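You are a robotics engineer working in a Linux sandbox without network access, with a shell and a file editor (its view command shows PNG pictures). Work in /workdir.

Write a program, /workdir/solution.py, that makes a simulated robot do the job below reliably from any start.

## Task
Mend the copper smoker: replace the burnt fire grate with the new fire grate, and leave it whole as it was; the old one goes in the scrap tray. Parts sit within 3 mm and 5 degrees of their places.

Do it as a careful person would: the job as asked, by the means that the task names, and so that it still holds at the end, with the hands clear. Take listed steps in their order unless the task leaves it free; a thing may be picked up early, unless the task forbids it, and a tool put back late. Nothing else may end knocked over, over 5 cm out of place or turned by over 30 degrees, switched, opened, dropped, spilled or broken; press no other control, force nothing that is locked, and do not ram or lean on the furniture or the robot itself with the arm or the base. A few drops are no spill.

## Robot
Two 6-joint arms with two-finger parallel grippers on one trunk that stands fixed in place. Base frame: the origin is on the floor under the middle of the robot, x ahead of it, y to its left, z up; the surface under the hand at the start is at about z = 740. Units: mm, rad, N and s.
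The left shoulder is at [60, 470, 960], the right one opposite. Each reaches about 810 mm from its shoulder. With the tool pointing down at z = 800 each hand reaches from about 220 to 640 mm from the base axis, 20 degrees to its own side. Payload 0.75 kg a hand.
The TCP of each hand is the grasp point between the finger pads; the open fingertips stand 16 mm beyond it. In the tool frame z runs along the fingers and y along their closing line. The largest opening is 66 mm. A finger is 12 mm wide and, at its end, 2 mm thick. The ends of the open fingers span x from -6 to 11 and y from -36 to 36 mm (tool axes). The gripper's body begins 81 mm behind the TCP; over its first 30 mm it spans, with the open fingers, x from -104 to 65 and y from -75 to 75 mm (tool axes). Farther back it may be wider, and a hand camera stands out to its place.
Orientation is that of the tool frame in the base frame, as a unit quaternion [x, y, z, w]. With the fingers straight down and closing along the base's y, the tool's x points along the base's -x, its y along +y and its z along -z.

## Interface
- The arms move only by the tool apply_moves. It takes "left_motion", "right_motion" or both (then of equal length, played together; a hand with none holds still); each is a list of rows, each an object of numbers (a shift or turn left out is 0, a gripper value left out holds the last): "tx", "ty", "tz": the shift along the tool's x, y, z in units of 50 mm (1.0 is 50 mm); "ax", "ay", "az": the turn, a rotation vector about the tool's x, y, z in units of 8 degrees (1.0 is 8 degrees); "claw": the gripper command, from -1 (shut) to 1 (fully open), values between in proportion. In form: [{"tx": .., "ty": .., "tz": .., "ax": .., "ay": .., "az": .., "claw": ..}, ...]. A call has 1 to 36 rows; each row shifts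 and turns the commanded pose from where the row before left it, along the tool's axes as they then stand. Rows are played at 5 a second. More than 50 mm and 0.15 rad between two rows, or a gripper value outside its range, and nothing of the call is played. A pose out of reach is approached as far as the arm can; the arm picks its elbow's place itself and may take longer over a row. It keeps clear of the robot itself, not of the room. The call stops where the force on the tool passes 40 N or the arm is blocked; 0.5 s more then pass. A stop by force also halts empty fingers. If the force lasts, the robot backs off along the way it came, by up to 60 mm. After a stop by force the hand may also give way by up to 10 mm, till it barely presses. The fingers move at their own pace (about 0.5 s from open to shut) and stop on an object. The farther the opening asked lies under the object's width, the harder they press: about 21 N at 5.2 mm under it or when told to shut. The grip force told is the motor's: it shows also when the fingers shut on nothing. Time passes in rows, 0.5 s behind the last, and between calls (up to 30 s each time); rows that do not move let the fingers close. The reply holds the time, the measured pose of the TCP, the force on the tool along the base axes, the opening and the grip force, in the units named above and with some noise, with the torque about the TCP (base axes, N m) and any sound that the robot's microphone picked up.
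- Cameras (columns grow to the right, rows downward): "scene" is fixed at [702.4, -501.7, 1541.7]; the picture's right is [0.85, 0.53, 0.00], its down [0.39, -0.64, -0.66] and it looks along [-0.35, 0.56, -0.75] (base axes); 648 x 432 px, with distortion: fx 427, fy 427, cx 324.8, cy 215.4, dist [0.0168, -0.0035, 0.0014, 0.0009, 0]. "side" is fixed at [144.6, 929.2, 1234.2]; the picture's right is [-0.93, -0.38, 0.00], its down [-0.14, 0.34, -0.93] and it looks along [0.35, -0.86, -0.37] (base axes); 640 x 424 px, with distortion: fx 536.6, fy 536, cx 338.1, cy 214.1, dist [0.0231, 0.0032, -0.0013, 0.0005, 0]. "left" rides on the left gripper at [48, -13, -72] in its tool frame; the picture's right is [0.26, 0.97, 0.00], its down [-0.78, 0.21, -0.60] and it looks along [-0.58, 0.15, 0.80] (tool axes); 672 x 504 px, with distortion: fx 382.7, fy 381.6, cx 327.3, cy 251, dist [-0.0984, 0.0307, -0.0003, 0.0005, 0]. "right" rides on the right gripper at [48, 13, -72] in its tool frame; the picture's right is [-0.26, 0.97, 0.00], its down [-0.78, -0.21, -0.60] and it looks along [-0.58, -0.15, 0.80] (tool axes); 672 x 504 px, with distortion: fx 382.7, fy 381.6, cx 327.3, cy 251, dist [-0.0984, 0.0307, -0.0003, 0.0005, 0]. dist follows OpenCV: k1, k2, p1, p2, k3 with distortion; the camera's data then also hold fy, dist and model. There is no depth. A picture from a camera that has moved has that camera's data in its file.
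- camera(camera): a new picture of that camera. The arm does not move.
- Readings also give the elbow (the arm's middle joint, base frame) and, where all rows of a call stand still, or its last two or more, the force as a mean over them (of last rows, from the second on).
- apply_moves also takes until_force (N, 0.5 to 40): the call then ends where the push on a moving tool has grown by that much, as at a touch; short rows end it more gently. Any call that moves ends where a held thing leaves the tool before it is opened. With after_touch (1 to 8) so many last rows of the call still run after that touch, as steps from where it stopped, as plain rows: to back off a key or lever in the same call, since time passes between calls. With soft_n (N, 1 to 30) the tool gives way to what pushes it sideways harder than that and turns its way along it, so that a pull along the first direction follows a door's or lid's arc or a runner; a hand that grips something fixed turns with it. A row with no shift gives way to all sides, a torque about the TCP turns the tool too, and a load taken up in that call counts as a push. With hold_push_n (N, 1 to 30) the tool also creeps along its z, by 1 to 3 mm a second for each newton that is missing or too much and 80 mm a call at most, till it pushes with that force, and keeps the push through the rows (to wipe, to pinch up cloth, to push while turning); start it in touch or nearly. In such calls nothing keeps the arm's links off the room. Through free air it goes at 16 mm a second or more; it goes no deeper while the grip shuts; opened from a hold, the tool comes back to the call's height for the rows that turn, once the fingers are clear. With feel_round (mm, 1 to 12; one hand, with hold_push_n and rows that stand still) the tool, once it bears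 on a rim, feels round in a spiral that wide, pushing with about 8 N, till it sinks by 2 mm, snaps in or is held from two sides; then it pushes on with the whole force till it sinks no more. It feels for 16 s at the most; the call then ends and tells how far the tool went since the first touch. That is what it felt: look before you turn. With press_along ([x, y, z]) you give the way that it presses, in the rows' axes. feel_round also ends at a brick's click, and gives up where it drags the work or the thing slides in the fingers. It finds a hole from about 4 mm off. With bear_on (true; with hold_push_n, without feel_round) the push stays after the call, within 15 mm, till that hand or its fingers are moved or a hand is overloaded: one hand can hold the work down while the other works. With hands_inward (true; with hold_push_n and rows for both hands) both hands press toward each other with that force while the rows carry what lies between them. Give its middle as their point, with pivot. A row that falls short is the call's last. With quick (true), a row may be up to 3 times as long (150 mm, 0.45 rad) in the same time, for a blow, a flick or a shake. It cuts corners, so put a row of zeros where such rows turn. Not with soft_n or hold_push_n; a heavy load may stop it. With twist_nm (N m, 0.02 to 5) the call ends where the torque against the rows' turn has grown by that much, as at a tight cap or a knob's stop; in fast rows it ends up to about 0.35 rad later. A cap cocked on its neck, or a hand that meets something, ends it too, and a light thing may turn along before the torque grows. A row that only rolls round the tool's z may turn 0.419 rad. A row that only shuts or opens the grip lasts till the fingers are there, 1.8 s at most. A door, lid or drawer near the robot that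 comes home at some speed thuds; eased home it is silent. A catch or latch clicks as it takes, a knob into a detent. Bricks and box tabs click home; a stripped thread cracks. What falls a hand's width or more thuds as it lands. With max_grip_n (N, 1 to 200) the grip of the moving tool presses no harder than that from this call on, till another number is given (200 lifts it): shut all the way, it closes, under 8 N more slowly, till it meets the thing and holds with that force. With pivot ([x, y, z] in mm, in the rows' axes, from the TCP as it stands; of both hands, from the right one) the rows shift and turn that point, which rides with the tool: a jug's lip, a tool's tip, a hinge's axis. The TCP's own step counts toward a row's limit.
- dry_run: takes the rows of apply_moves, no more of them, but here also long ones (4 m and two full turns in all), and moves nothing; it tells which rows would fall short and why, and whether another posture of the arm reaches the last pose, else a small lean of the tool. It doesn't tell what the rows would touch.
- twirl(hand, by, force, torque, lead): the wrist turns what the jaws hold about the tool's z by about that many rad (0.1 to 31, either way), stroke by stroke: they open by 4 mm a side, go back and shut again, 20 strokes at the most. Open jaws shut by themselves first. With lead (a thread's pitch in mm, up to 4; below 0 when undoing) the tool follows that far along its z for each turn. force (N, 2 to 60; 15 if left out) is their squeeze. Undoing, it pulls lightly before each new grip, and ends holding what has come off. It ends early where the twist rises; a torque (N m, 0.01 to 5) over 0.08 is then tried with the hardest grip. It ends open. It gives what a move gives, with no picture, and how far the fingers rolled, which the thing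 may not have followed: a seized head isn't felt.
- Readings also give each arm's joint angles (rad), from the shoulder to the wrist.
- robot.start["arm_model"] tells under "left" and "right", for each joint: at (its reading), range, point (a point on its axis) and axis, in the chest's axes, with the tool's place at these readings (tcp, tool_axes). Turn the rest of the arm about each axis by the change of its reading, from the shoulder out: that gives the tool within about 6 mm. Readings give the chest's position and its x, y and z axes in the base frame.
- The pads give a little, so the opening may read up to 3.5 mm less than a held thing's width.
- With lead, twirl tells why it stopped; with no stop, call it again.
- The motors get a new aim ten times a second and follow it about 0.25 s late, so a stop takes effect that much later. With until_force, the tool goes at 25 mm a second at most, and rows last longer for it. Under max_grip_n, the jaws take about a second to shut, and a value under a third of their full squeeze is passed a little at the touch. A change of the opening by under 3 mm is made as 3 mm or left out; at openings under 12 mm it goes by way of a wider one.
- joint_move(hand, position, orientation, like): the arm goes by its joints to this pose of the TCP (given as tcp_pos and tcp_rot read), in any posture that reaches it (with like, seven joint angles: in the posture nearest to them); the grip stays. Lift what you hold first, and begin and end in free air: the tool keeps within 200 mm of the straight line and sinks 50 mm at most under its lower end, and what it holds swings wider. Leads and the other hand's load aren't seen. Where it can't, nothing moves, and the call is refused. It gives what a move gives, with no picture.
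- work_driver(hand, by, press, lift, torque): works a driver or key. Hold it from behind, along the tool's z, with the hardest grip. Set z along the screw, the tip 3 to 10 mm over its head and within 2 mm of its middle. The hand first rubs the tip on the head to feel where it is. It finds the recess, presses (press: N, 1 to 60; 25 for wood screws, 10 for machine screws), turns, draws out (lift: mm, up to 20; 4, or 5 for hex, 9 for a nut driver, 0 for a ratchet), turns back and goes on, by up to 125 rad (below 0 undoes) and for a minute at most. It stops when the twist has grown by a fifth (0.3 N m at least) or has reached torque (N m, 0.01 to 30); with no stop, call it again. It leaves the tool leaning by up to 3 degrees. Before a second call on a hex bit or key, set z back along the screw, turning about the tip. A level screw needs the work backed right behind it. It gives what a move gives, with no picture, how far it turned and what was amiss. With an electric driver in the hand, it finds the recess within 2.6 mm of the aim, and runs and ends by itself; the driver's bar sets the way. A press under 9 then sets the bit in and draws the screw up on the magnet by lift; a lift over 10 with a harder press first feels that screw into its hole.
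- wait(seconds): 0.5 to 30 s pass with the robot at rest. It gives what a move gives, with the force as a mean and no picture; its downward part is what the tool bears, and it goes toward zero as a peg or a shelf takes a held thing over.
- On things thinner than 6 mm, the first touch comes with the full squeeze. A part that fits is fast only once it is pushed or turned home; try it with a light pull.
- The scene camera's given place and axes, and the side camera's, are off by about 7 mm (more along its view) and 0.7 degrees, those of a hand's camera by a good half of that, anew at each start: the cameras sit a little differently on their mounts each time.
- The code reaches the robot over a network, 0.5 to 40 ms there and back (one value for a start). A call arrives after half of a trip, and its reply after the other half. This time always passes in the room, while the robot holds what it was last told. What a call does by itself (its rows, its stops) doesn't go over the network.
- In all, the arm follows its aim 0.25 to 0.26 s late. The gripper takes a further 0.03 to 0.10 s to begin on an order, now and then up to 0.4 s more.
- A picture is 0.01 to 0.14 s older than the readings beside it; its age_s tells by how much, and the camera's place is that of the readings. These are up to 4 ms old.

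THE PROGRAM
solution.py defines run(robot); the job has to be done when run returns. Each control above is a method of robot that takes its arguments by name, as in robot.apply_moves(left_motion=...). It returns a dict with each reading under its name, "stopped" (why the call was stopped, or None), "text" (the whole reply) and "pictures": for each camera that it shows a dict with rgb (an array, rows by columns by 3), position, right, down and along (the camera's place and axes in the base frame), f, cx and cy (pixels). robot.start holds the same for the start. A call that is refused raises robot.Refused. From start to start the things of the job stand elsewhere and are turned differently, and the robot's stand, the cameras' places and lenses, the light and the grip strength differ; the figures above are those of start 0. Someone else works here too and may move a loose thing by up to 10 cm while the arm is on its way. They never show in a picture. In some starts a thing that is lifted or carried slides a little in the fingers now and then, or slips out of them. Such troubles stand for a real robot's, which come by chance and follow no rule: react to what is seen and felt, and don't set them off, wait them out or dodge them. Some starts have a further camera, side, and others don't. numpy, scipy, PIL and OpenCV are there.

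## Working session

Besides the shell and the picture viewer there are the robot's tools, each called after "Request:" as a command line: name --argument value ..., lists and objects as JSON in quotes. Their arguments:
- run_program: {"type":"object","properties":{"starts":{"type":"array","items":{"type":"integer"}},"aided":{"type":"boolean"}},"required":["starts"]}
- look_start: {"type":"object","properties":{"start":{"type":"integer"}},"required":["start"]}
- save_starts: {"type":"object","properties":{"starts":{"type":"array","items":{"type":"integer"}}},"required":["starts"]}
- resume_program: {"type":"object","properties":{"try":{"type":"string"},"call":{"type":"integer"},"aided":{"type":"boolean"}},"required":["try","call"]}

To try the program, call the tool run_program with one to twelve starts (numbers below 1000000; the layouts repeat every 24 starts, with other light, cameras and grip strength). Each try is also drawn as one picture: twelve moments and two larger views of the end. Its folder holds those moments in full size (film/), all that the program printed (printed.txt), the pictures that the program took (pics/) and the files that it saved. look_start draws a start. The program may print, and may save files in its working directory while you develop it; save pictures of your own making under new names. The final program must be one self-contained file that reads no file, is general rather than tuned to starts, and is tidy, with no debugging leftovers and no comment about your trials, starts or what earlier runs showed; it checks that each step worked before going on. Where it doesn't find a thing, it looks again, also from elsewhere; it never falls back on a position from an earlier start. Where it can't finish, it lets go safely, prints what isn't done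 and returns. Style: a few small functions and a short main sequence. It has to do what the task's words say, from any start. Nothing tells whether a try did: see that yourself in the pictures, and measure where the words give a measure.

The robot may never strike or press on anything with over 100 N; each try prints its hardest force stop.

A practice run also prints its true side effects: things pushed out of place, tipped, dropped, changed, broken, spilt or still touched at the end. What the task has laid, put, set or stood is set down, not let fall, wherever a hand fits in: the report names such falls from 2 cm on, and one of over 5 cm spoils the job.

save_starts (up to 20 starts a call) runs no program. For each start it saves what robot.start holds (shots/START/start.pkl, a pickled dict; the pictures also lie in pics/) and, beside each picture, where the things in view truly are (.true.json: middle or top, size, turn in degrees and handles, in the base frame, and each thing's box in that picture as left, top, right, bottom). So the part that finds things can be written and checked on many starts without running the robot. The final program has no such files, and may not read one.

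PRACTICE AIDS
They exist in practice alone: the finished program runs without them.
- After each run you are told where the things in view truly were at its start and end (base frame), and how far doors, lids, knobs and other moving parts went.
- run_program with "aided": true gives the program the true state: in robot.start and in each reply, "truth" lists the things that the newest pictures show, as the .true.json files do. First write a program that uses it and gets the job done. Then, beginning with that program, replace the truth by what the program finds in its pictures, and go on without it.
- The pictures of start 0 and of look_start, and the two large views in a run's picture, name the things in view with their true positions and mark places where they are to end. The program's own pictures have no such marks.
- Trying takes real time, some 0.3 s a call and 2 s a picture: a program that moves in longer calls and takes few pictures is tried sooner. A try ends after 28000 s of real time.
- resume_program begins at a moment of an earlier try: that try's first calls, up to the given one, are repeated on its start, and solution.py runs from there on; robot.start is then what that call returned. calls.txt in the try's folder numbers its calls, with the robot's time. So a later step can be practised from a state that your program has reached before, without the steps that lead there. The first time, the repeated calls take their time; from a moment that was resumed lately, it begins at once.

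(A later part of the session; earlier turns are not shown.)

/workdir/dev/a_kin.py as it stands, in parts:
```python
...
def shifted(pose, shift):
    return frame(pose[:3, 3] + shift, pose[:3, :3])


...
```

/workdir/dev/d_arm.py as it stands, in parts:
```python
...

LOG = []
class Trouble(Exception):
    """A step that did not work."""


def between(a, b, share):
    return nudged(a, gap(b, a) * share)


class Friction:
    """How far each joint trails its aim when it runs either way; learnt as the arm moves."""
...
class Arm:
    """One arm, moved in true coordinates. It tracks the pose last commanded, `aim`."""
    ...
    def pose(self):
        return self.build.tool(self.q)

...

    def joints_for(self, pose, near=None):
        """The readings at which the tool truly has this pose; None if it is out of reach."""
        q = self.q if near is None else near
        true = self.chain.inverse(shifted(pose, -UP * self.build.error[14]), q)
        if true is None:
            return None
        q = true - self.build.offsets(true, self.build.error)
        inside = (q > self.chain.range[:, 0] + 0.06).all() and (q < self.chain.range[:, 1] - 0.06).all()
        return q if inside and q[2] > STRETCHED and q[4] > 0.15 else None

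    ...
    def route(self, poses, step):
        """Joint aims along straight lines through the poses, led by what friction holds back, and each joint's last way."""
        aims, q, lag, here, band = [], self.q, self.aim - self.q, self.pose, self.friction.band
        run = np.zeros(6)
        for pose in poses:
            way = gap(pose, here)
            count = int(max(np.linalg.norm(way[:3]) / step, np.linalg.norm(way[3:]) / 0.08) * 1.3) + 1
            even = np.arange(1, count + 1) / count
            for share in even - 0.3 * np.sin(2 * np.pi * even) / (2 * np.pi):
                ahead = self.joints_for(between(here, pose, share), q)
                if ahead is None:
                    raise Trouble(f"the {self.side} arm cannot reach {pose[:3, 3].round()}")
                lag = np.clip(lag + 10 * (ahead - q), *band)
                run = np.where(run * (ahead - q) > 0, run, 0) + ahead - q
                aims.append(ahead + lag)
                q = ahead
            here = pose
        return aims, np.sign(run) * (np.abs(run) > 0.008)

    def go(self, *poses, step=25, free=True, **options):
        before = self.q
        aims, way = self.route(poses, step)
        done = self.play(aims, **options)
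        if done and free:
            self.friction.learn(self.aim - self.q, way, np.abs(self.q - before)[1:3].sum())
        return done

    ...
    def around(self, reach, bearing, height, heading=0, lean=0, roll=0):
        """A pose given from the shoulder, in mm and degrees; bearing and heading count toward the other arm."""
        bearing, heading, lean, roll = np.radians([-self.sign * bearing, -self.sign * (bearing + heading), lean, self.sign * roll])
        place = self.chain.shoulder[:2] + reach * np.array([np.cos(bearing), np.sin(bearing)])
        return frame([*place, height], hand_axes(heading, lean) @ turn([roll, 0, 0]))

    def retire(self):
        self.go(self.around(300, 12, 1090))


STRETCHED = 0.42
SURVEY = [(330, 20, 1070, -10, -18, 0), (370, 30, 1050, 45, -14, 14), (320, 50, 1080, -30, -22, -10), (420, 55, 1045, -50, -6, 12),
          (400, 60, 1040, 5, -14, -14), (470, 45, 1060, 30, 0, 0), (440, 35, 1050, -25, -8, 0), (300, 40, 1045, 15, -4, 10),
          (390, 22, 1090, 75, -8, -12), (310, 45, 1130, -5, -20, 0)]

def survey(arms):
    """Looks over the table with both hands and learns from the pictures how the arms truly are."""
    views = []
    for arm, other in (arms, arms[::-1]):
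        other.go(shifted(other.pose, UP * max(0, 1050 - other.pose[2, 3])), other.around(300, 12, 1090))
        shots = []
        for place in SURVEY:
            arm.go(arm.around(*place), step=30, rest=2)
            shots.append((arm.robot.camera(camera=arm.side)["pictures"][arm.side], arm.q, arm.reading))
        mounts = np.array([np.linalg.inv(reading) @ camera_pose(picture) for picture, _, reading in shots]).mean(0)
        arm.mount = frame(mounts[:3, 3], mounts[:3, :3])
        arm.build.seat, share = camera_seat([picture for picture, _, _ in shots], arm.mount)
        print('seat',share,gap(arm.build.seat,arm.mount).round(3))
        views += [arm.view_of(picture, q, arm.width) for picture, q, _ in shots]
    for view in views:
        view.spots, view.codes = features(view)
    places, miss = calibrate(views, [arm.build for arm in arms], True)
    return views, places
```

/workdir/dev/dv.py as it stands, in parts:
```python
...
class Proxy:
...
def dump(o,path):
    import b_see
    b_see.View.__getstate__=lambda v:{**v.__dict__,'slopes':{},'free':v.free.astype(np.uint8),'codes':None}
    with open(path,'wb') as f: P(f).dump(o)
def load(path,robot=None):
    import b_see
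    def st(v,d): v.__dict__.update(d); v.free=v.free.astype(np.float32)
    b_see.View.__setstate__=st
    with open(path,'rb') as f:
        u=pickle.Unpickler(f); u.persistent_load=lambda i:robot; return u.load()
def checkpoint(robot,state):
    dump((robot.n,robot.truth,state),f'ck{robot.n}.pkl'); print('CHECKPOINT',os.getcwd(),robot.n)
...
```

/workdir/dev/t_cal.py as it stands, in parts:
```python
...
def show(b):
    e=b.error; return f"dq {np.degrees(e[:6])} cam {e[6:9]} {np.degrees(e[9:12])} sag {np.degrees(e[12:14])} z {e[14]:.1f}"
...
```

View /workdir/v/m1.png

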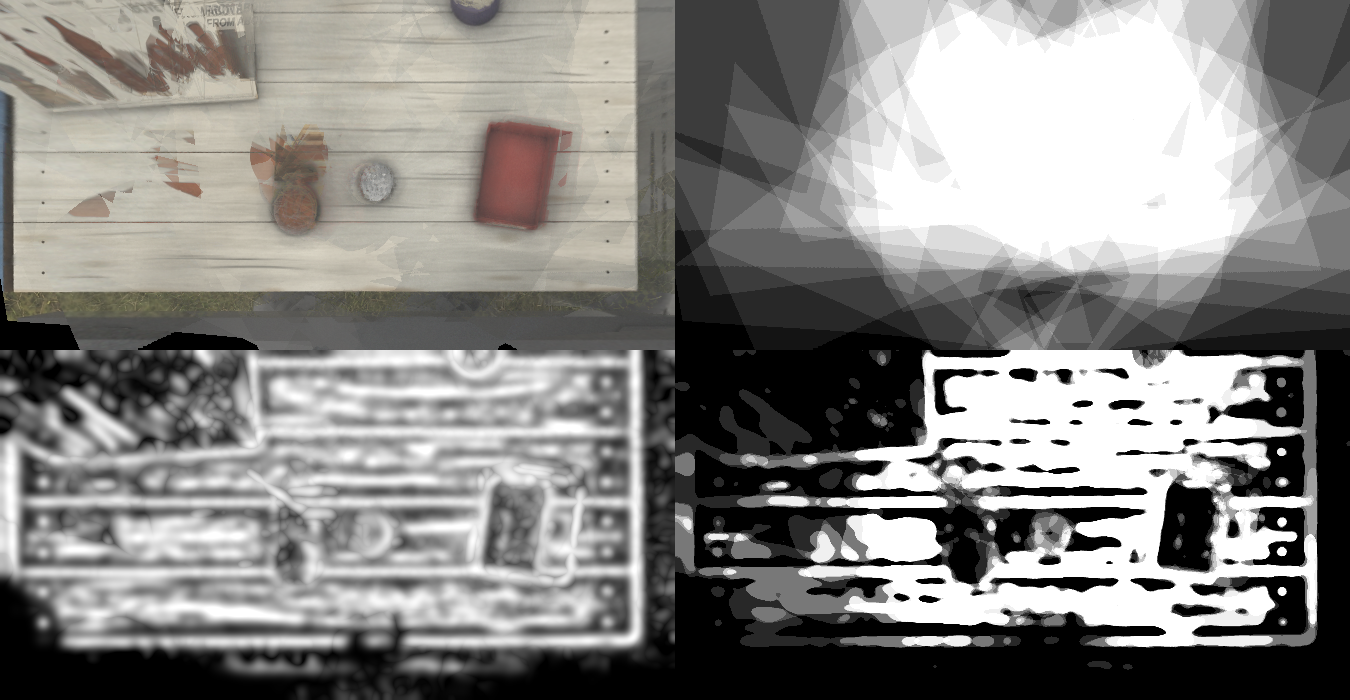

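```bash
cd /workdir; python3 - <<'E'
s=open('/workdir/dev/d_arm.py').read()
a=s.index('SURVEY = ['); b=s.index('def survey')
s=s[:a]+'''SURVEY = [(290, -8, 1075, -15, -22, 0), (370, 4, 1060, 15, -2, 8), (330, 22, 1070, -35, -16, 0), (370, 30, 1050, 45, -14, 14),
          (320, 50, 1080, -30, -22, -10), (420, 55, 1045, -50, -6, 12), (400, 62, 1040, 5, -20, -14), (470, 45, 1060, 30, 0, 0),
          (440, 35, 1050, -25, -8, 0), (300, 40, 1045, 15, -4, 10), (390, 22, 1090, 75, -8, -12), (310, 45, 1130, -5, -24, 0)]


'''+s[b:]
open('/workdir/dev/d_arm.py','w').write(s)
E
cat > solution.py <<'E'
import sys; sys.path.insert(0,'/workdir/dev')
from d_arm import *
from dv import *
from t_cal import show
def run(robot):
    robot=Proxy(robot)
    L,R=arms=Arm(robot,'left'),Arm(robot,'right')
    views,places=survey(arms)
    for a in arms: print(show(a.build)); print(np.degrees(a.friction.state).T)
    dump((views,places,robot.truth),'survey.pkl'); dump(LOG,'LOG.pkl')
    checkpoint(robot,arms)
E
```

```text
(no output)
```

Request:
run_program --starts '[0,1,2,5,9,10,13,15,17,18,22,23]' --aided true

```text
start 0: the program crashed; ended at 49 s after 25 calls; force stops 0; side effects: none; picture: runs/012_start0/film.png
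truly, at the start (base frame, mm): copper smoker middle [449.0, 131.0, 807.0], turned -14.0 degrees; new fire grate middle [640.0, 37.0, 810.0], turned -177.0 degrees; smoker funnel top middle [417.0, 139.0, 905.0], turned -14.0 degrees; scrap tray top [436.0, -190.0, 744.0], turned -81.0 degrees; scrap tray middle [436.0, -190.0, 757.0], turned -81.0 degrees; smoker leaflet middle [669.0, 363.0, 873.0], turned -88.0 degrees
truly, at the end (base frame, mm): copper smoker middle [449.0, 131.0, 807.0], turned -14.0 degrees; new fire grate middle [640.0, 37.0, 810.0], turned -177.0 degrees; smoker funnel top middle [417.0, 139.0, 905.0], turned -14.0 degrees; scrap tray top [436.0, -190.0, 744.0], turned -81.0 degrees; smoker leaflet middle [669.0, 363.0, 873.0], turned -88.0 degrees; scrap tray middle [436.0, -190.0, 757.0], turned -81.0 degrees
Traceback (most recent call last):
  File "solution.py", line 8, in run
    views,places=survey(arms)
                 ~~~~~~^^^^^^
  File "/workdir/dev/d_arm.py", line 186, in survey
    arm.go(arm.around(*place), step=30, rest=2)
    ~~~~~~^^^^^^^^^^^^^^^^^^^^^^^^^^^^^^^^^^^^^
  File "/workdir/dev/d_arm.py", line 125, in go
    aims, way = self.route(poses, step)
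                ~~~~~~~~~~^^^^^^^^^^^^^
  File "/workdir/dev/d_arm.py", line 115, in route
    raise Trouble(f"the {self.side} arm cannot reach {pose[:3, 3].round()}")
d_arm.Trouble: the left arm cannot reach [ 279.  251. 1130.]

start 1: the program crashed; ended at 2 s after 2 calls; force stops 0; side effects: none; picture: runs/012_start1/film.png
truly, at the start (base frame, mm): copper smoker middle [465.0, 276.0, 807.0], turned -37.0 degrees; new fire grate middle [363.0, 82.0, 810.0], turned 118.0 degrees; spark screen middle [438.0, 296.0, 898.0], turned -37.0 degrees; smoker funnel top middle [438.0, 296.0, 905.0], turned -37.0 degrees; scrap tray top [488.0, -165.0, 744.0], turned -54.0 degrees; scrap tray middle [488.0, -165.0, 757.0], turned -54.0 degrees; smoker leaflet middle [684.0, 472.0, 873.0], turned -89.0 degrees
truly, at the end (base frame, mm): copper smoker middle [465.0, 276.0, 807.0], turned -37.0 degrees; new fire grate middle [363.0, 82.0, 810.0], turned 118.0 degrees; spark screen middle [438.0, 296.0, 898.0], turned -37.0 degrees; smoker funnel top middle [438.0, 296.0, 905.0], turned -37.0 degrees; scrap tray top [488.0, -165.0, 744.0], turned -54.0 degrees; scrap tray middle [488.0, -165.0, 757.0], turned -54.0 degrees; smoker leaflet middle [684.0, 472.0, 873.0], turned -89.0 degrees
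Traceback (most recent call last):
  File "solution.py", line 8, in run
    views,places=survey(arms)
                 ~~~~~~^^^^^^
  File "/workdir/dev/d_arm.py", line 183, in survey
    other.go(shifted(other.pose, UP * max(0, 1050 - other.pose[2, 3])), other.around(300, 12, 1090))
    ~~~~~~~~^^^^^^^^^^^^^^^^^^^^^^^^^^^^^^^^^^^^^^^^^^^^^^^^^^^^^^^^^^^^^^^^^^^^^^^^^^^^^^^^^^^^^^^^
  File "/workdir/dev/d_arm.py", line 125, in go
    aims, way = self.route(poses, step)
                ~~~~~~~~~~^^^^^^^^^^^^^
  File "/workdir/dev/d_arm.py", line 115, in route
    raise Trouble(f"the {self.side} arm cannot reach {pose[:3, 3].round()}")
d_arm.Trouble: the right arm cannot reach [ 354.  -17. 1050.]

start 2: the program crashed; ended at 49 s after 25 calls; force stops 0; side effects: none; picture: runs/012_start2/film.png
truly, at the start (base frame, mm): copper smoker middle [356.0, 168.0, 807.0], turned 46.0 degrees; new fire grate middle [577.0, 206.0, 810.0], turned -117.0 degrees; fuel cartridge middle [333.0, 144.0, 829.0], turned 46.0 degrees; spark screen middle [333.0, 144.0, 898.0], turned 46.0 degrees; smoker funnel top middle [333.0, 144.0, 905.0], turned 46.0 degrees; scrap tray top [384.0, -132.0, 744.0], turned -77.0 degrees; scrap tray middle [384.0, -132.0, 757.0], turned -77.0 degrees
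truly, at the end (base frame, mm): copper smoker middle [356.0, 168.0, 807.0], turned 46.0 degrees; new fire grate middle [577.0, 206.0, 810.0], turned -117.0 degrees; smoker funnel top middle [333.0, 144.0, 905.0], turned 46.0 degrees; scrap tray top [384.0, -132.0, 744.0], turned -77.0 degrees; smoker leaflet middle [612.0, 604.0, 873.0], turned -83.0 degrees; scrap tray middle [384.0, -132.0, 757.0], turned -77.0 degrees
Traceback (most recent call last):
  File "solution.py", line 8, in run
    views,places=survey(arms)
                 ~~~~~~^^^^^^
  File "/workdir/dev/d_arm.py", line 186, in survey
    arm.go(arm.around(*place), step=30, rest=2)
    ~~~~~~^^^^^^^^^^^^^^^^^^^^^^^^^^^^^^^^^^^^^
  File "/workdir/dev/d_arm.py", line 125, in go
    aims, way = self.route(poses, step)
                ~~~~~~~~~~^^^^^^^^^^^^^
  File "/workdir/dev/d_arm.py", line 115, in route
    raise Trouble(f"the {self.side} arm cannot reach {pose[:3, 3].round()}")
d_arm.Trouble: the left arm cannot reach [ 279.  251. 1130.]

start 5: the program crashed; ended at 49 s after 25 calls; force stops 0; side effects: none; picture: runs/012_start5/film.png
truly, at the start (base frame, mm): copper smoker middle [342.0, 122.0, 807.0], turned -51.0 degrees; new fire grate middle [501.0, 194.0, 810.0], turned -69.0 degrees; fuel cartridge middle [321.0, 148.0, 829.0], turned -51.0 degrees; spark screen middle [321.0, 148.0, 898.0], turned -51.0 degrees; smoker funnel top middle [321.0, 148.0, 905.0], turned -51.0 degrees; scrap tray top [538.0, -242.0, 744.0], turned -118.0 degrees; scrap tray middle [538.0, -242.0, 757.0], turned -118.0 degrees; smoker leaflet middle [602.0, 491.0, 873.0], turned -87.0 degrees
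truly, at the end (base frame, mm): copper smoker middle [342.0, 122.0, 807.0], turned -51.0 degrees; new fire grate middle [501.0, 194.0, 810.0], turned -69.0 degrees; smoker funnel top middle [321.0, 148.0, 905.0], turned -51.0 degrees; scrap tray top [538.0, -242.0, 744.0], turned -118.0 degrees; smoker leaflet middle [602.0, 491.0, 873.0], turned -87.0 degrees; scrap tray middle [538.0, -242.0, 757.0], turned -118.0 degrees
Traceback (most recent call last):
  File "solution.py", line 8, in run
    views,places=survey(arms)
                 ~~~~~~^^^^^^
  File "/workdir/dev/d_arm.py", line 186, in survey
    arm.go(arm.around(*place), step=30, rest=2)
    ~~~~~~^^^^^^^^^^^^^^^^^^^^^^^^^^^^^^^^^^^^^
  File "/workdir/dev/d_arm.py", line 125, in go
    aims, way = self.route(poses, step)
                ~~~~~~~~~~^^^^^^^^^^^^^
  File "/workdir/dev/d_arm.py", line 115, in route
    raise Trouble(f"the {self.side} arm cannot reach {pose[:3, 3].round()}")
d_arm.Trouble: the left arm cannot reach [ 279.  251. 1130.]

start 9: the program crashed; ended at 49 s after 25 calls; force stops 0; side effects: none; picture: runs/012_start9/film.png
truly, at the start (base frame, mm): copper smoker middle [477.0, 93.0, 807.0], turned -28.0 degrees; new fire grate middle [420.0, -101.0, 810.0], turned 51.0 degrees; smoker funnel top middle [447.0, 108.0, 905.0], turned -28.0 degrees; scrap tray top [459.0, -267.0, 744.0], turned -100.0 degrees; scrap tray middle [459.0, -267.0, 757.0], turned -100.0 degrees; label feeder middle [431.0, 980.0, 777.0], turned -90.0 degrees
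truly, at the end (base frame, mm): copper smoker middle [477.0, 93.0, 807.0], turned -28.0 degrees; new fire grate middle [420.0, -101.0, 810.0], turned 51.0 degrees; smoker funnel top middle [447.0, 108.0, 905.0], turned -28.0 degrees; scrap tray top [459.0, -267.0, 744.0], turned -100.0 degrees; smoker leaflet middle [695.0, 281.0, 873.0], turned -89.0 degrees; scrap tray middle [459.0, -267.0, 757.0], turned -100.0 degrees
Traceback (most recent call last):
  File "solution.py", line 8, in run
    views,places=survey(arms)
                 ~~~~~~^^^^^^
  File "/workdir/dev/d_arm.py", line 186, in survey
    arm.go(arm.around(*place), step=30, rest=2)
    ~~~~~~^^^^^^^^^^^^^^^^^^^^^^^^^^^^^^^^^^^^^
  File "/workdir/dev/d_arm.py", line 125, in go
    aims, way = self.route(poses, step)
                ~~~~~~~~~~^^^^^^^^^^^^^
  File "/workdir/dev/d_arm.py", line 115, in route
    raise Trouble(f"the {self.side} arm cannot reach {pose[:3, 3].round()}")
d_arm.Trouble: the left arm cannot reach [ 279.  251. 1130.]

start 10: the program crashed; ended at 49 s after 25 calls; force stops 0; side effects: none; picture: runs/012_start10/film.png
truly, at the start (base frame, mm): copper smoker middle [526.0, 95.0, 807.0], turned -11.0 degrees; new fire grate middle [310.0, -28.0, 810.0], turned -52.0 degrees; smoker funnel top middle [493.0, 102.0, 905.0], turned -11.0 degrees; scrap tray top [447.0, -269.0, 744.0], turned -95.0 degrees; scrap tray middle [447.0, -269.0, 757.0], turned -95.0 degrees
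truly, at the end (base frame, mm): copper smoker middle [526.0, 95.0, 807.0], turned -11.0 degrees; new fire grate middle [310.0, -28.0, 810.0], turned -52.0 degrees; smoker funnel top middle [493.0, 102.0, 905.0], turned -11.0 degrees; scrap tray top [447.0, -269.0, 744.0], turned -95.0 degrees; scrap tray middle [447.0, -269.0, 757.0], turned -95.0 degrees; smoker leaflet middle [697.0, 405.0, 873.0], turned -96.0 degrees
Traceback (most recent call last):
  File "solution.py", line 8, in run
    views,places=survey(arms)
                 ~~~~~~^^^^^^
  File "/workdir/dev/d_arm.py", line 186, in survey
    arm.go(arm.around(*place), step=30, rest=2)
    ~~~~~~^^^^^^^^^^^^^^^^^^^^^^^^^^^^^^^^^^^^^
  File "/workdir/dev/d_arm.py", line 125, in go
    aims, way = self.route(poses, step)
                ~~~~~~~~~~^^^^^^^^^^^^^
  File "/workdir/dev/d_arm.py", line 115, in route
    raise Trouble(f"the {self.side} arm cannot reach {pose[:3, 3].round()}")
d_arm.Trouble: the left arm cannot reach [ 279.  251. 1130.]

start 13: the program crashed; ended at 2 s after 2 calls; force stops 0; side effects: none; picture: runs/012_start13/film.png
truly, at the start (base frame, mm): copper smoker middle [369.0, 215.0, 807.0], turned -23.0 degrees; new fire grate middle [359.0, -7.0, 810.0], turned 26.0 degrees; spark screen middle [338.0, 228.0, 898.0], turned -23.0 degrees; smoker funnel top middle [338.0, 228.0, 905.0], turned -23.0 degrees; scrap tray top [477.0, -265.0, 744.0], turned -106.0 degrees; scrap tray middle [477.0, -265.0, 757.0], turned -106.0 degrees; smoker leaflet middle [686.0, 265.0, 873.0], turned -81.0 degrees
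truly, at the end (base frame, mm): copper smoker middle [369.0, 215.0, 807.0], turned -23.0 degrees; new fire grate middle [359.0, -7.0, 810.0], turned 26.0 degrees; spark screen middle [338.0, 228.0, 898.0], turned -23.0 degrees; smoker funnel top middle [338.0, 228.0, 905.0], turned -23.0 degrees; scrap tray top [477.0, -265.0, 744.0], turned -106.0 degrees; scrap tray middle [477.0, -265.0, 757.0], turned -106.0 degrees; smoker leaflet middle [686.0, 265.0, 873.0], turned -81.0 degrees
Traceback (most recent call last):
  File "solution.py", line 8, in run
    views,places=survey(arms)
                 ~~~~~~^^^^^^
  File "/workdir/dev/d_arm.py", line 183, in survey
    other.go(shifted(other.pose, UP * max(0, 1050 - other.pose[2, 3])), other.around(300, 12, 1090))
    ~~~~~~~~^^^^^^^^^^^^^^^^^^^^^^^^^^^^^^^^^^^^^^^^^^^^^^^^^^^^^^^^^^^^^^^^^^^^^^^^^^^^^^^^^^^^^^^^
  File "/workdir/dev/d_arm.py", line 125, in go
    aims, way = self.route(poses, step)
                ~~~~~~~~~~^^^^^^^^^^^^^
  File "/workdir/dev/d_arm.py", line 115, in route
    raise Trouble(f"the {self.side} arm cannot reach {pose[:3, 3].round()}")
d_arm.Trouble: the right arm cannot reach [ 290.   10. 1050.]

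start 15: the program crashed; ended at 49 s after 25 calls; force stops 0; side effects: none; picture: runs/012_start15/film.png
truly, at the start (base frame, mm): copper smoker middle [428.0, 56.0, 807.0], turned 15.0 degrees; new fire grate middle [534.0, -170.0, 810.0], turned 17.0 degrees; smoker funnel top middle [396.0, 48.0, 905.0], turned 15.0 degrees; scrap tray top [446.0, -405.0, 744.0], turned -93.0 degrees; scrap tray middle [446.0, -405.0, 757.0], turned -93.0 degrees
truly, at the end (base frame, mm): copper smoker middle [428.0, 56.0, 807.0], turned 15.0 degrees; new fire grate middle [534.0, -170.0, 810.0], turned 17.0 degrees; smoker funnel top middle [396.0, 48.0, 905.0], turned 15.0 degrees; scrap tray top [446.0, -405.0, 744.0], turned -93.0 degrees; scrap tray middle [446.0, -405.0, 757.0], turned -93.0 degrees; smoker leaflet middle [681.0, 301.0, 873.0], turned -81.0 degrees
Traceback (most recent call last):
  File "solution.py", line 8, in run
    views,places=survey(arms)
                 ~~~~~~^^^^^^
  File "/workdir/dev/d_arm.py", line 186, in survey
    arm.go(arm.around(*place), step=30, rest=2)
    ~~~~~~^^^^^^^^^^^^^^^^^^^^^^^^^^^^^^^^^^^^^
  File "/workdir/dev/d_arm.py", line 125, in go
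    aims, way = self.route(poses, step)
                ~~~~~~~~~~^^^^^^^^^^^^^
  File "/workdir/dev/d_arm.py", line 115, in route
    raise Trouble(f"the {self.side} arm cannot reach {pose[:3, 3].round()}")
d_arm.Trouble: the left arm cannot reach [ 279.  251. 1130.]

start 17: the program crashed; ended at 49 s after 25 calls; force stops 0; side effects: none; picture: runs/012_start17/film.png
truly, at the start (base frame, mm): copper smoker middle [372.0, 154.0, 807.0], turned -5.0 degrees; new fire grate middle [252.0, -3.0, 810.0], turned 174.0 degrees; smoker funnel top middle [339.0, 157.0, 905.0], turned -5.0 degrees; scrap tray top [387.0, -143.0, 744.0], turned -94.0 degrees; scrap tray middle [387.0, -143.0, 757.0], turned -94.0 degrees; smoker leaflet middle [527.0, 553.0, 873.0], turned -100.0 degrees
truly, at the end (base frame, mm): copper smoker middle [372.0, 154.0, 807.0], turned -5.0 degrees; new fire grate middle [252.0, -3.0, 810.0], turned 174.0 degrees; smoker funnel top middle [339.0, 157.0, 905.0], turned -5.0 degrees; scrap tray top [387.0, -143.0, 744.0], turned -94.0 degrees; smoker leaflet middle [527.0, 553.0, 873.0], turned -100.0 degrees; scrap tray middle [387.0, -143.0, 757.0], turned -94.0 degrees
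Traceback (most recent call last):
  File "solution.py", line 8, in run
    views,places=survey(arms)
                 ~~~~~~^^^^^^
  File "/workdir/dev/d_arm.py", line 186, in survey
    arm.go(arm.around(*place), step=30, rest=2)
    ~~~~~~^^^^^^^^^^^^^^^^^^^^^^^^^^^^^^^^^^^^^
  File "/workdir/dev/d_arm.py", line 125, in go
    aims, way = self.route(poses, step)
                ~~~~~~~~~~^^^^^^^^^^^^^
  File "/workdir/dev/d_arm.py", line 115, in route
    raise Trouble(f"the {self.side} arm cannot reach {pose[:3, 3].round()}")
d_arm.Trouble: the left arm cannot reach [ 279.  251. 1130.]

start 18: the program crashed; ended at 49 s after 25 calls; force stops 0; side effects: none; picture: runs/012_start18/film.png
truly, at the start (base frame, mm): copper smoker middle [444.0, 216.0, 807.0], turned -26.0 degrees; new fire grate middle [597.0, 40.0, 810.0], turned 45.0 degrees; smoker funnel top middle [413.0, 230.0, 905.0], turned -26.0 degrees; scrap tray top [411.0, -15.0, 744.0], turned -169.0 degrees; scrap tray middle [411.0, -15.0, 757.0], turned -169.0 degrees
truly, at the end (base frame, mm): copper smoker middle [444.0, 216.0, 807.0], turned -26.0 degrees; new fire grate middle [597.0, 40.0, 810.0], turned 45.0 degrees; smoker funnel top middle [413.0, 230.0, 905.0], turned -26.0 degrees; scrap tray top [411.0, -15.0, 744.0], turned -169.0 degrees; smoker leaflet middle [721.0, 345.0, 873.0], turned -109.0 degrees
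Traceback (most recent call last):
  File "solution.py", line 8, in run
    views,places=survey(arms)
                 ~~~~~~^^^^^^
  File "/workdir/dev/d_arm.py", line 186, in survey
    arm.go(arm.around(*place), step=30, rest=2)
    ~~~~~~^^^^^^^^^^^^^^^^^^^^^^^^^^^^^^^^^^^^^
  File "/workdir/dev/d_arm.py", line 125, in go
    aims, way = self.route(poses, step)
                ~~~~~~~~~~^^^^^^^^^^^^^
  File "/workdir/dev/d_arm.py", line 115, in route
    raise Trouble(f"the {self.side} arm cannot reach {pose[:3, 3].round()}")
d_arm.Trouble: the left arm cannot reach [ 279.  251. 1130.]

start 22: the program crashed; ended at 2 s after 2 calls; force stops 0; side effects: none; picture: runs/012_start22/film.png
truly, at the start (base frame, mm): copper smoker middle [318.0, 121.0, 807.0], turned -75.0 degrees; new fire grate middle [558.0, -11.0, 810.0], turned -88.0 degrees; smoker funnel top middle [309.0, 153.0, 905.0], turned -75.0 degrees; scrap tray top [365.0, -189.0, 744.0], turned 74.0 degrees; scrap tray middle [365.0, -189.0, 757.0], turned 74.0 degrees; smoker leaflet middle [527.0, 346.0, 873.0], turned -94.0 degrees; dry lavender tin middle [690.0, -200.0, 790.0], turned -102.0 degrees
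truly, at the end (base frame, mm): copper smoker middle [318.0, 121.0, 807.0], turned -75.0 degrees; new fire grate middle [558.0, -11.0, 810.0], turned -88.0 degrees; smoker funnel top middle [309.0, 153.0, 905.0], turned -75.0 degrees; scrap tray top [365.0, -189.0, 744.0], turned 74.0 degrees; scrap tray middle [365.0, -189.0, 757.0], turned 74.0 degrees; smoker leaflet middle [527.0, 346.0, 873.0], turned -94.0 degrees; dry lavender tin middle [690.0, -200.0, 790.0], turned -102.0 degrees
Traceback (most recent call last):
  File "solution.py", line 8, in run
    views,places=survey(arms)
                 ~~~~~~^^^^^^
  File "/workdir/dev/d_arm.py", line 183, in survey
    other.go(shifted(other.pose, UP * max(0, 1050 - other.pose[2, 3])), other.around(300, 12, 1090))
    ~~~~~~~~^^^^^^^^^^^^^^^^^^^^^^^^^^^^^^^^^^^^^^^^^^^^^^^^^^^^^^^^^^^^^^^^^^^^^^^^^^^^^^^^^^^^^^^^
  File "/workdir/dev/d_arm.py", line 125, in go
    aims, way = self.route(poses, step)
                ~~~~~~~~~~^^^^^^^^^^^^^
  File "/workdir/dev/d_arm.py", line 115, in route
    raise Trouble(f"the {self.side} arm cannot reach {pose[:3, 3].round()}")
d_arm.Trouble: the right arm cannot reach [ 352.  -31. 1050.]

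start 23: the program crashed; ended at 49 s after 25 calls; force stops 0; side effects: none; picture: runs/012_start23/film.png
truly, at the start (base frame, mm): copper smoker middle [425.0, 55.0, 807.0], turned 5.0 degrees; new fire grate middle [434.0, -157.0, 810.0], turned -68.0 degrees; smoker funnel top middle [391.0, 52.0, 905.0], turned 5.0 degrees; scrap tray top [458.0, -358.0, 744.0], turned -80.0 degrees; scrap tray middle [458.0, -358.0, 757.0], turned -80.0 degrees
truly, at the end (base frame, mm): copper smoker middle [425.0, 55.0, 807.0], turned 5.0 degrees; new fire grate middle [434.0, -157.0, 810.0], turned -68.0 degrees; smoker funnel top middle [391.0, 52.0, 905.0], turned 5.0 degrees; scrap tray top [458.0, -358.0, 744.0], turned -80.0 degrees; scrap tray middle [458.0, -358.0, 757.0], turned -80.0 degrees; smoker leaflet middle [672.0, 369.0, 873.0], turned -102.0 degrees
Traceback (most recent call last):
  File "solution.py", line 8, in run
    views,places=survey(arms)
                 ~~~~~~^^^^^^
  File "/workdir/dev/d_arm.py", line 186, in survey
    arm.go(arm.around(*place), step=30, rest=2)
    ~~~~~~^^^^^^^^^^^^^^^^^^^^^^^^^^^^^^^^^^^^^
  File "/workdir/dev/d_arm.py", line 125, in go
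    aims, way = self.route(poses, step)
                ~~~~~~~~~~^^^^^^^^^^^^^
  File "/workdir/dev/d_arm.py", line 115, in route
    raise Trouble(f"the {self.side} arm cannot reach {pose[:3, 3].round()}")
d_arm.Trouble: the left arm cannot reach [ 279.  251. 1130.]
```

```bash
cd /workdir/dev; rm -rf ../runs/012_*; python3 - <<'E'
s=open('/workdir/dev/d_arm.py').read()
s=s.replace("(310, 45, 1130, -5, -24, 0)","(310, 45, 1130, -5, -18, 0)")
s=s.replace('''        other.go(shifted(other.pose, UP * max(0, 1050 - other.pose[2, 3])), other.around(300, 12, 1090))
''','''        other.retire()
''')
s=s.replace('''    def joints_for(self, pose, near=None):''','''    def joints_for(self, pose, near=None, bend=STRETCHED):''').replace("q[2] > STRETCHED and","q[2] > bend and")
s=s.replace("ahead = self.joints_for(between(here, pose, share), q)","ahead = self.joints_for(between(here, pose, share), q, min(0.3, self.q[2] - 0.05))")
s=s.replace("STRETCHED = 0.42\n","").replace("LOG = []\n","LOG = []\nSTRETCHED = 0.42\n\n\n")
open('/workdir/dev/d_arm.py','w').write(s)
E
cat > mock.py <<'E'
"""kinematic stand-in for the robot (no pictures)"""
import pickle
from d_arm import *
class Mock:
    class Refused(Exception): pass
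    def __init__(s,n):
        s.start=pickle.load(open(f'/workdir/shots/{n}/start.pkl','rb')); s.r={k:v for k,v in s.start.items()}; s.r['stopped']=None; s.arms={}; s.n=0
def mock_arms(n):
    m=Mock(n)
    def play(self,aims,claw=None,rest=1,**k):
        self.aim=aims[-1]; self.q=self.aim-self.friction.state[:,0]; self.path=getattr(self,'path',[])+list(aims); return True
    Arm.play=play; Arm.anchor=lambda s:setattr(s,'aim',s.q); Friction.learn=lambda *a:None
    arms=Arm(m,'left'),Arm(m,'right')
    for a in arms: a.friction.state*=0
    return arms
E
OMP_NUM_THREADS=1 python3 - <<'E'
from mock import *
np.set_printoptions(suppress=True,precision=2,linewidth=200)
for n in range(24):
    arms=mock_arms(n); print(n,*[f"{a.pose[:3,3].round()} el {a.q[2]:.2f}" for a in arms],end=' ')
    for arm,other in (arms,arms[::-1]):
        other.retire()
        for p in SURVEY: arm.go(arm.around(*p))
    print(np.array(arms[0].path)[:,4].max().round(2))
E
```

```text
0 [ 426.  273. 1031.] el 1.40 [ 345.  -77. 1030.] el 1.00 2.1
1 [ 385.  358. 1060.] el 1.62 [ 354.  -17. 1029.] el 0.26 2.1
2 [ 282.  215. 1143.] el 1.32 [ 287.  -47. 1090.] el 0.73 2.1
3 [ 358.  217. 1032.] el 1.52 [ 335. -115. 1031.] el 1.23 2.1
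4 [ 344.  239. 1093.] el 1.42 [ 352.  -45. 1029.] el 0.74 2.1
5 [ 330.  256. 1079.] el 1.55 [ 341.  -95. 1031.] el 1.11 2.1
6 [ 309.  173. 1060.] el 1.45 [ 348.  -62. 1030.] el 0.88 2.1
7 [ 340.  329. 1068.] el 1.71 [ 288.  -31. 1075.] el 0.67 2.1
8 [ 324.  143. 1060.] el 1.28 [ 279.  -80. 1069.] el 1.09 2.1
9 [ 307.  738. 1071.] el 1.48 [ 341.  -92. 1031.] el 1.10 2.1
10 [ 321.  151. 1031.] el 1.42 [ 342.  -92. 1030.] el 1.10 2.1
11 [ 361.  211. 1062.] el 1.39 [ 339. -103. 1031.] el 1.16 2.1
12 [ 329.  131. 1032.] el 1.32 [ 322. -146. 1059.] el 1.31 2.1
13 [ 343.  349. 1098.] el 1.62 [ 289.    9. 1030.] el 0.51 2.1
14 [ 347.  234. 1086.] el 1.42 [ 281.  -73. 1063.] el 1.07 2.1
15 [ 277.   85. 1091.] el 1.02 [ 322. -148. 1031.] el 1.41 2.1
16 [ 304.  182. 1127.] el 1.22 [ 342.  -91. 1031.] el 1.09 2.1
17 [ 382.  339. 1110.] el 1.43 [ 289.  -28. 1087.] el 0.51 2.1
18 [ 312.  342. 1090.] el 1.74 [ 290.    0. 1030.] el 0.64 2.1
19 [ 377.  239. 1032.] el 1.52 [ 352.  -40. 1029.] el 0.69 2.1
20 [ 363.  206. 1032.] el 1.47 [ 278.  -84. 1091.] el 1.02 2.1
21 [ 309.  282. 1149.] el 1.40 [ 354.  -20. 1029.] el 0.36 2.1
22 [ 340.  299. 1091.] el 1.58 [ 353.  -29. 1029.] el 0.54 2.1
23 [ 326.  139. 1031.] el 1.37 [ 313. -167. 1091.] el 1.29 2.1
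```

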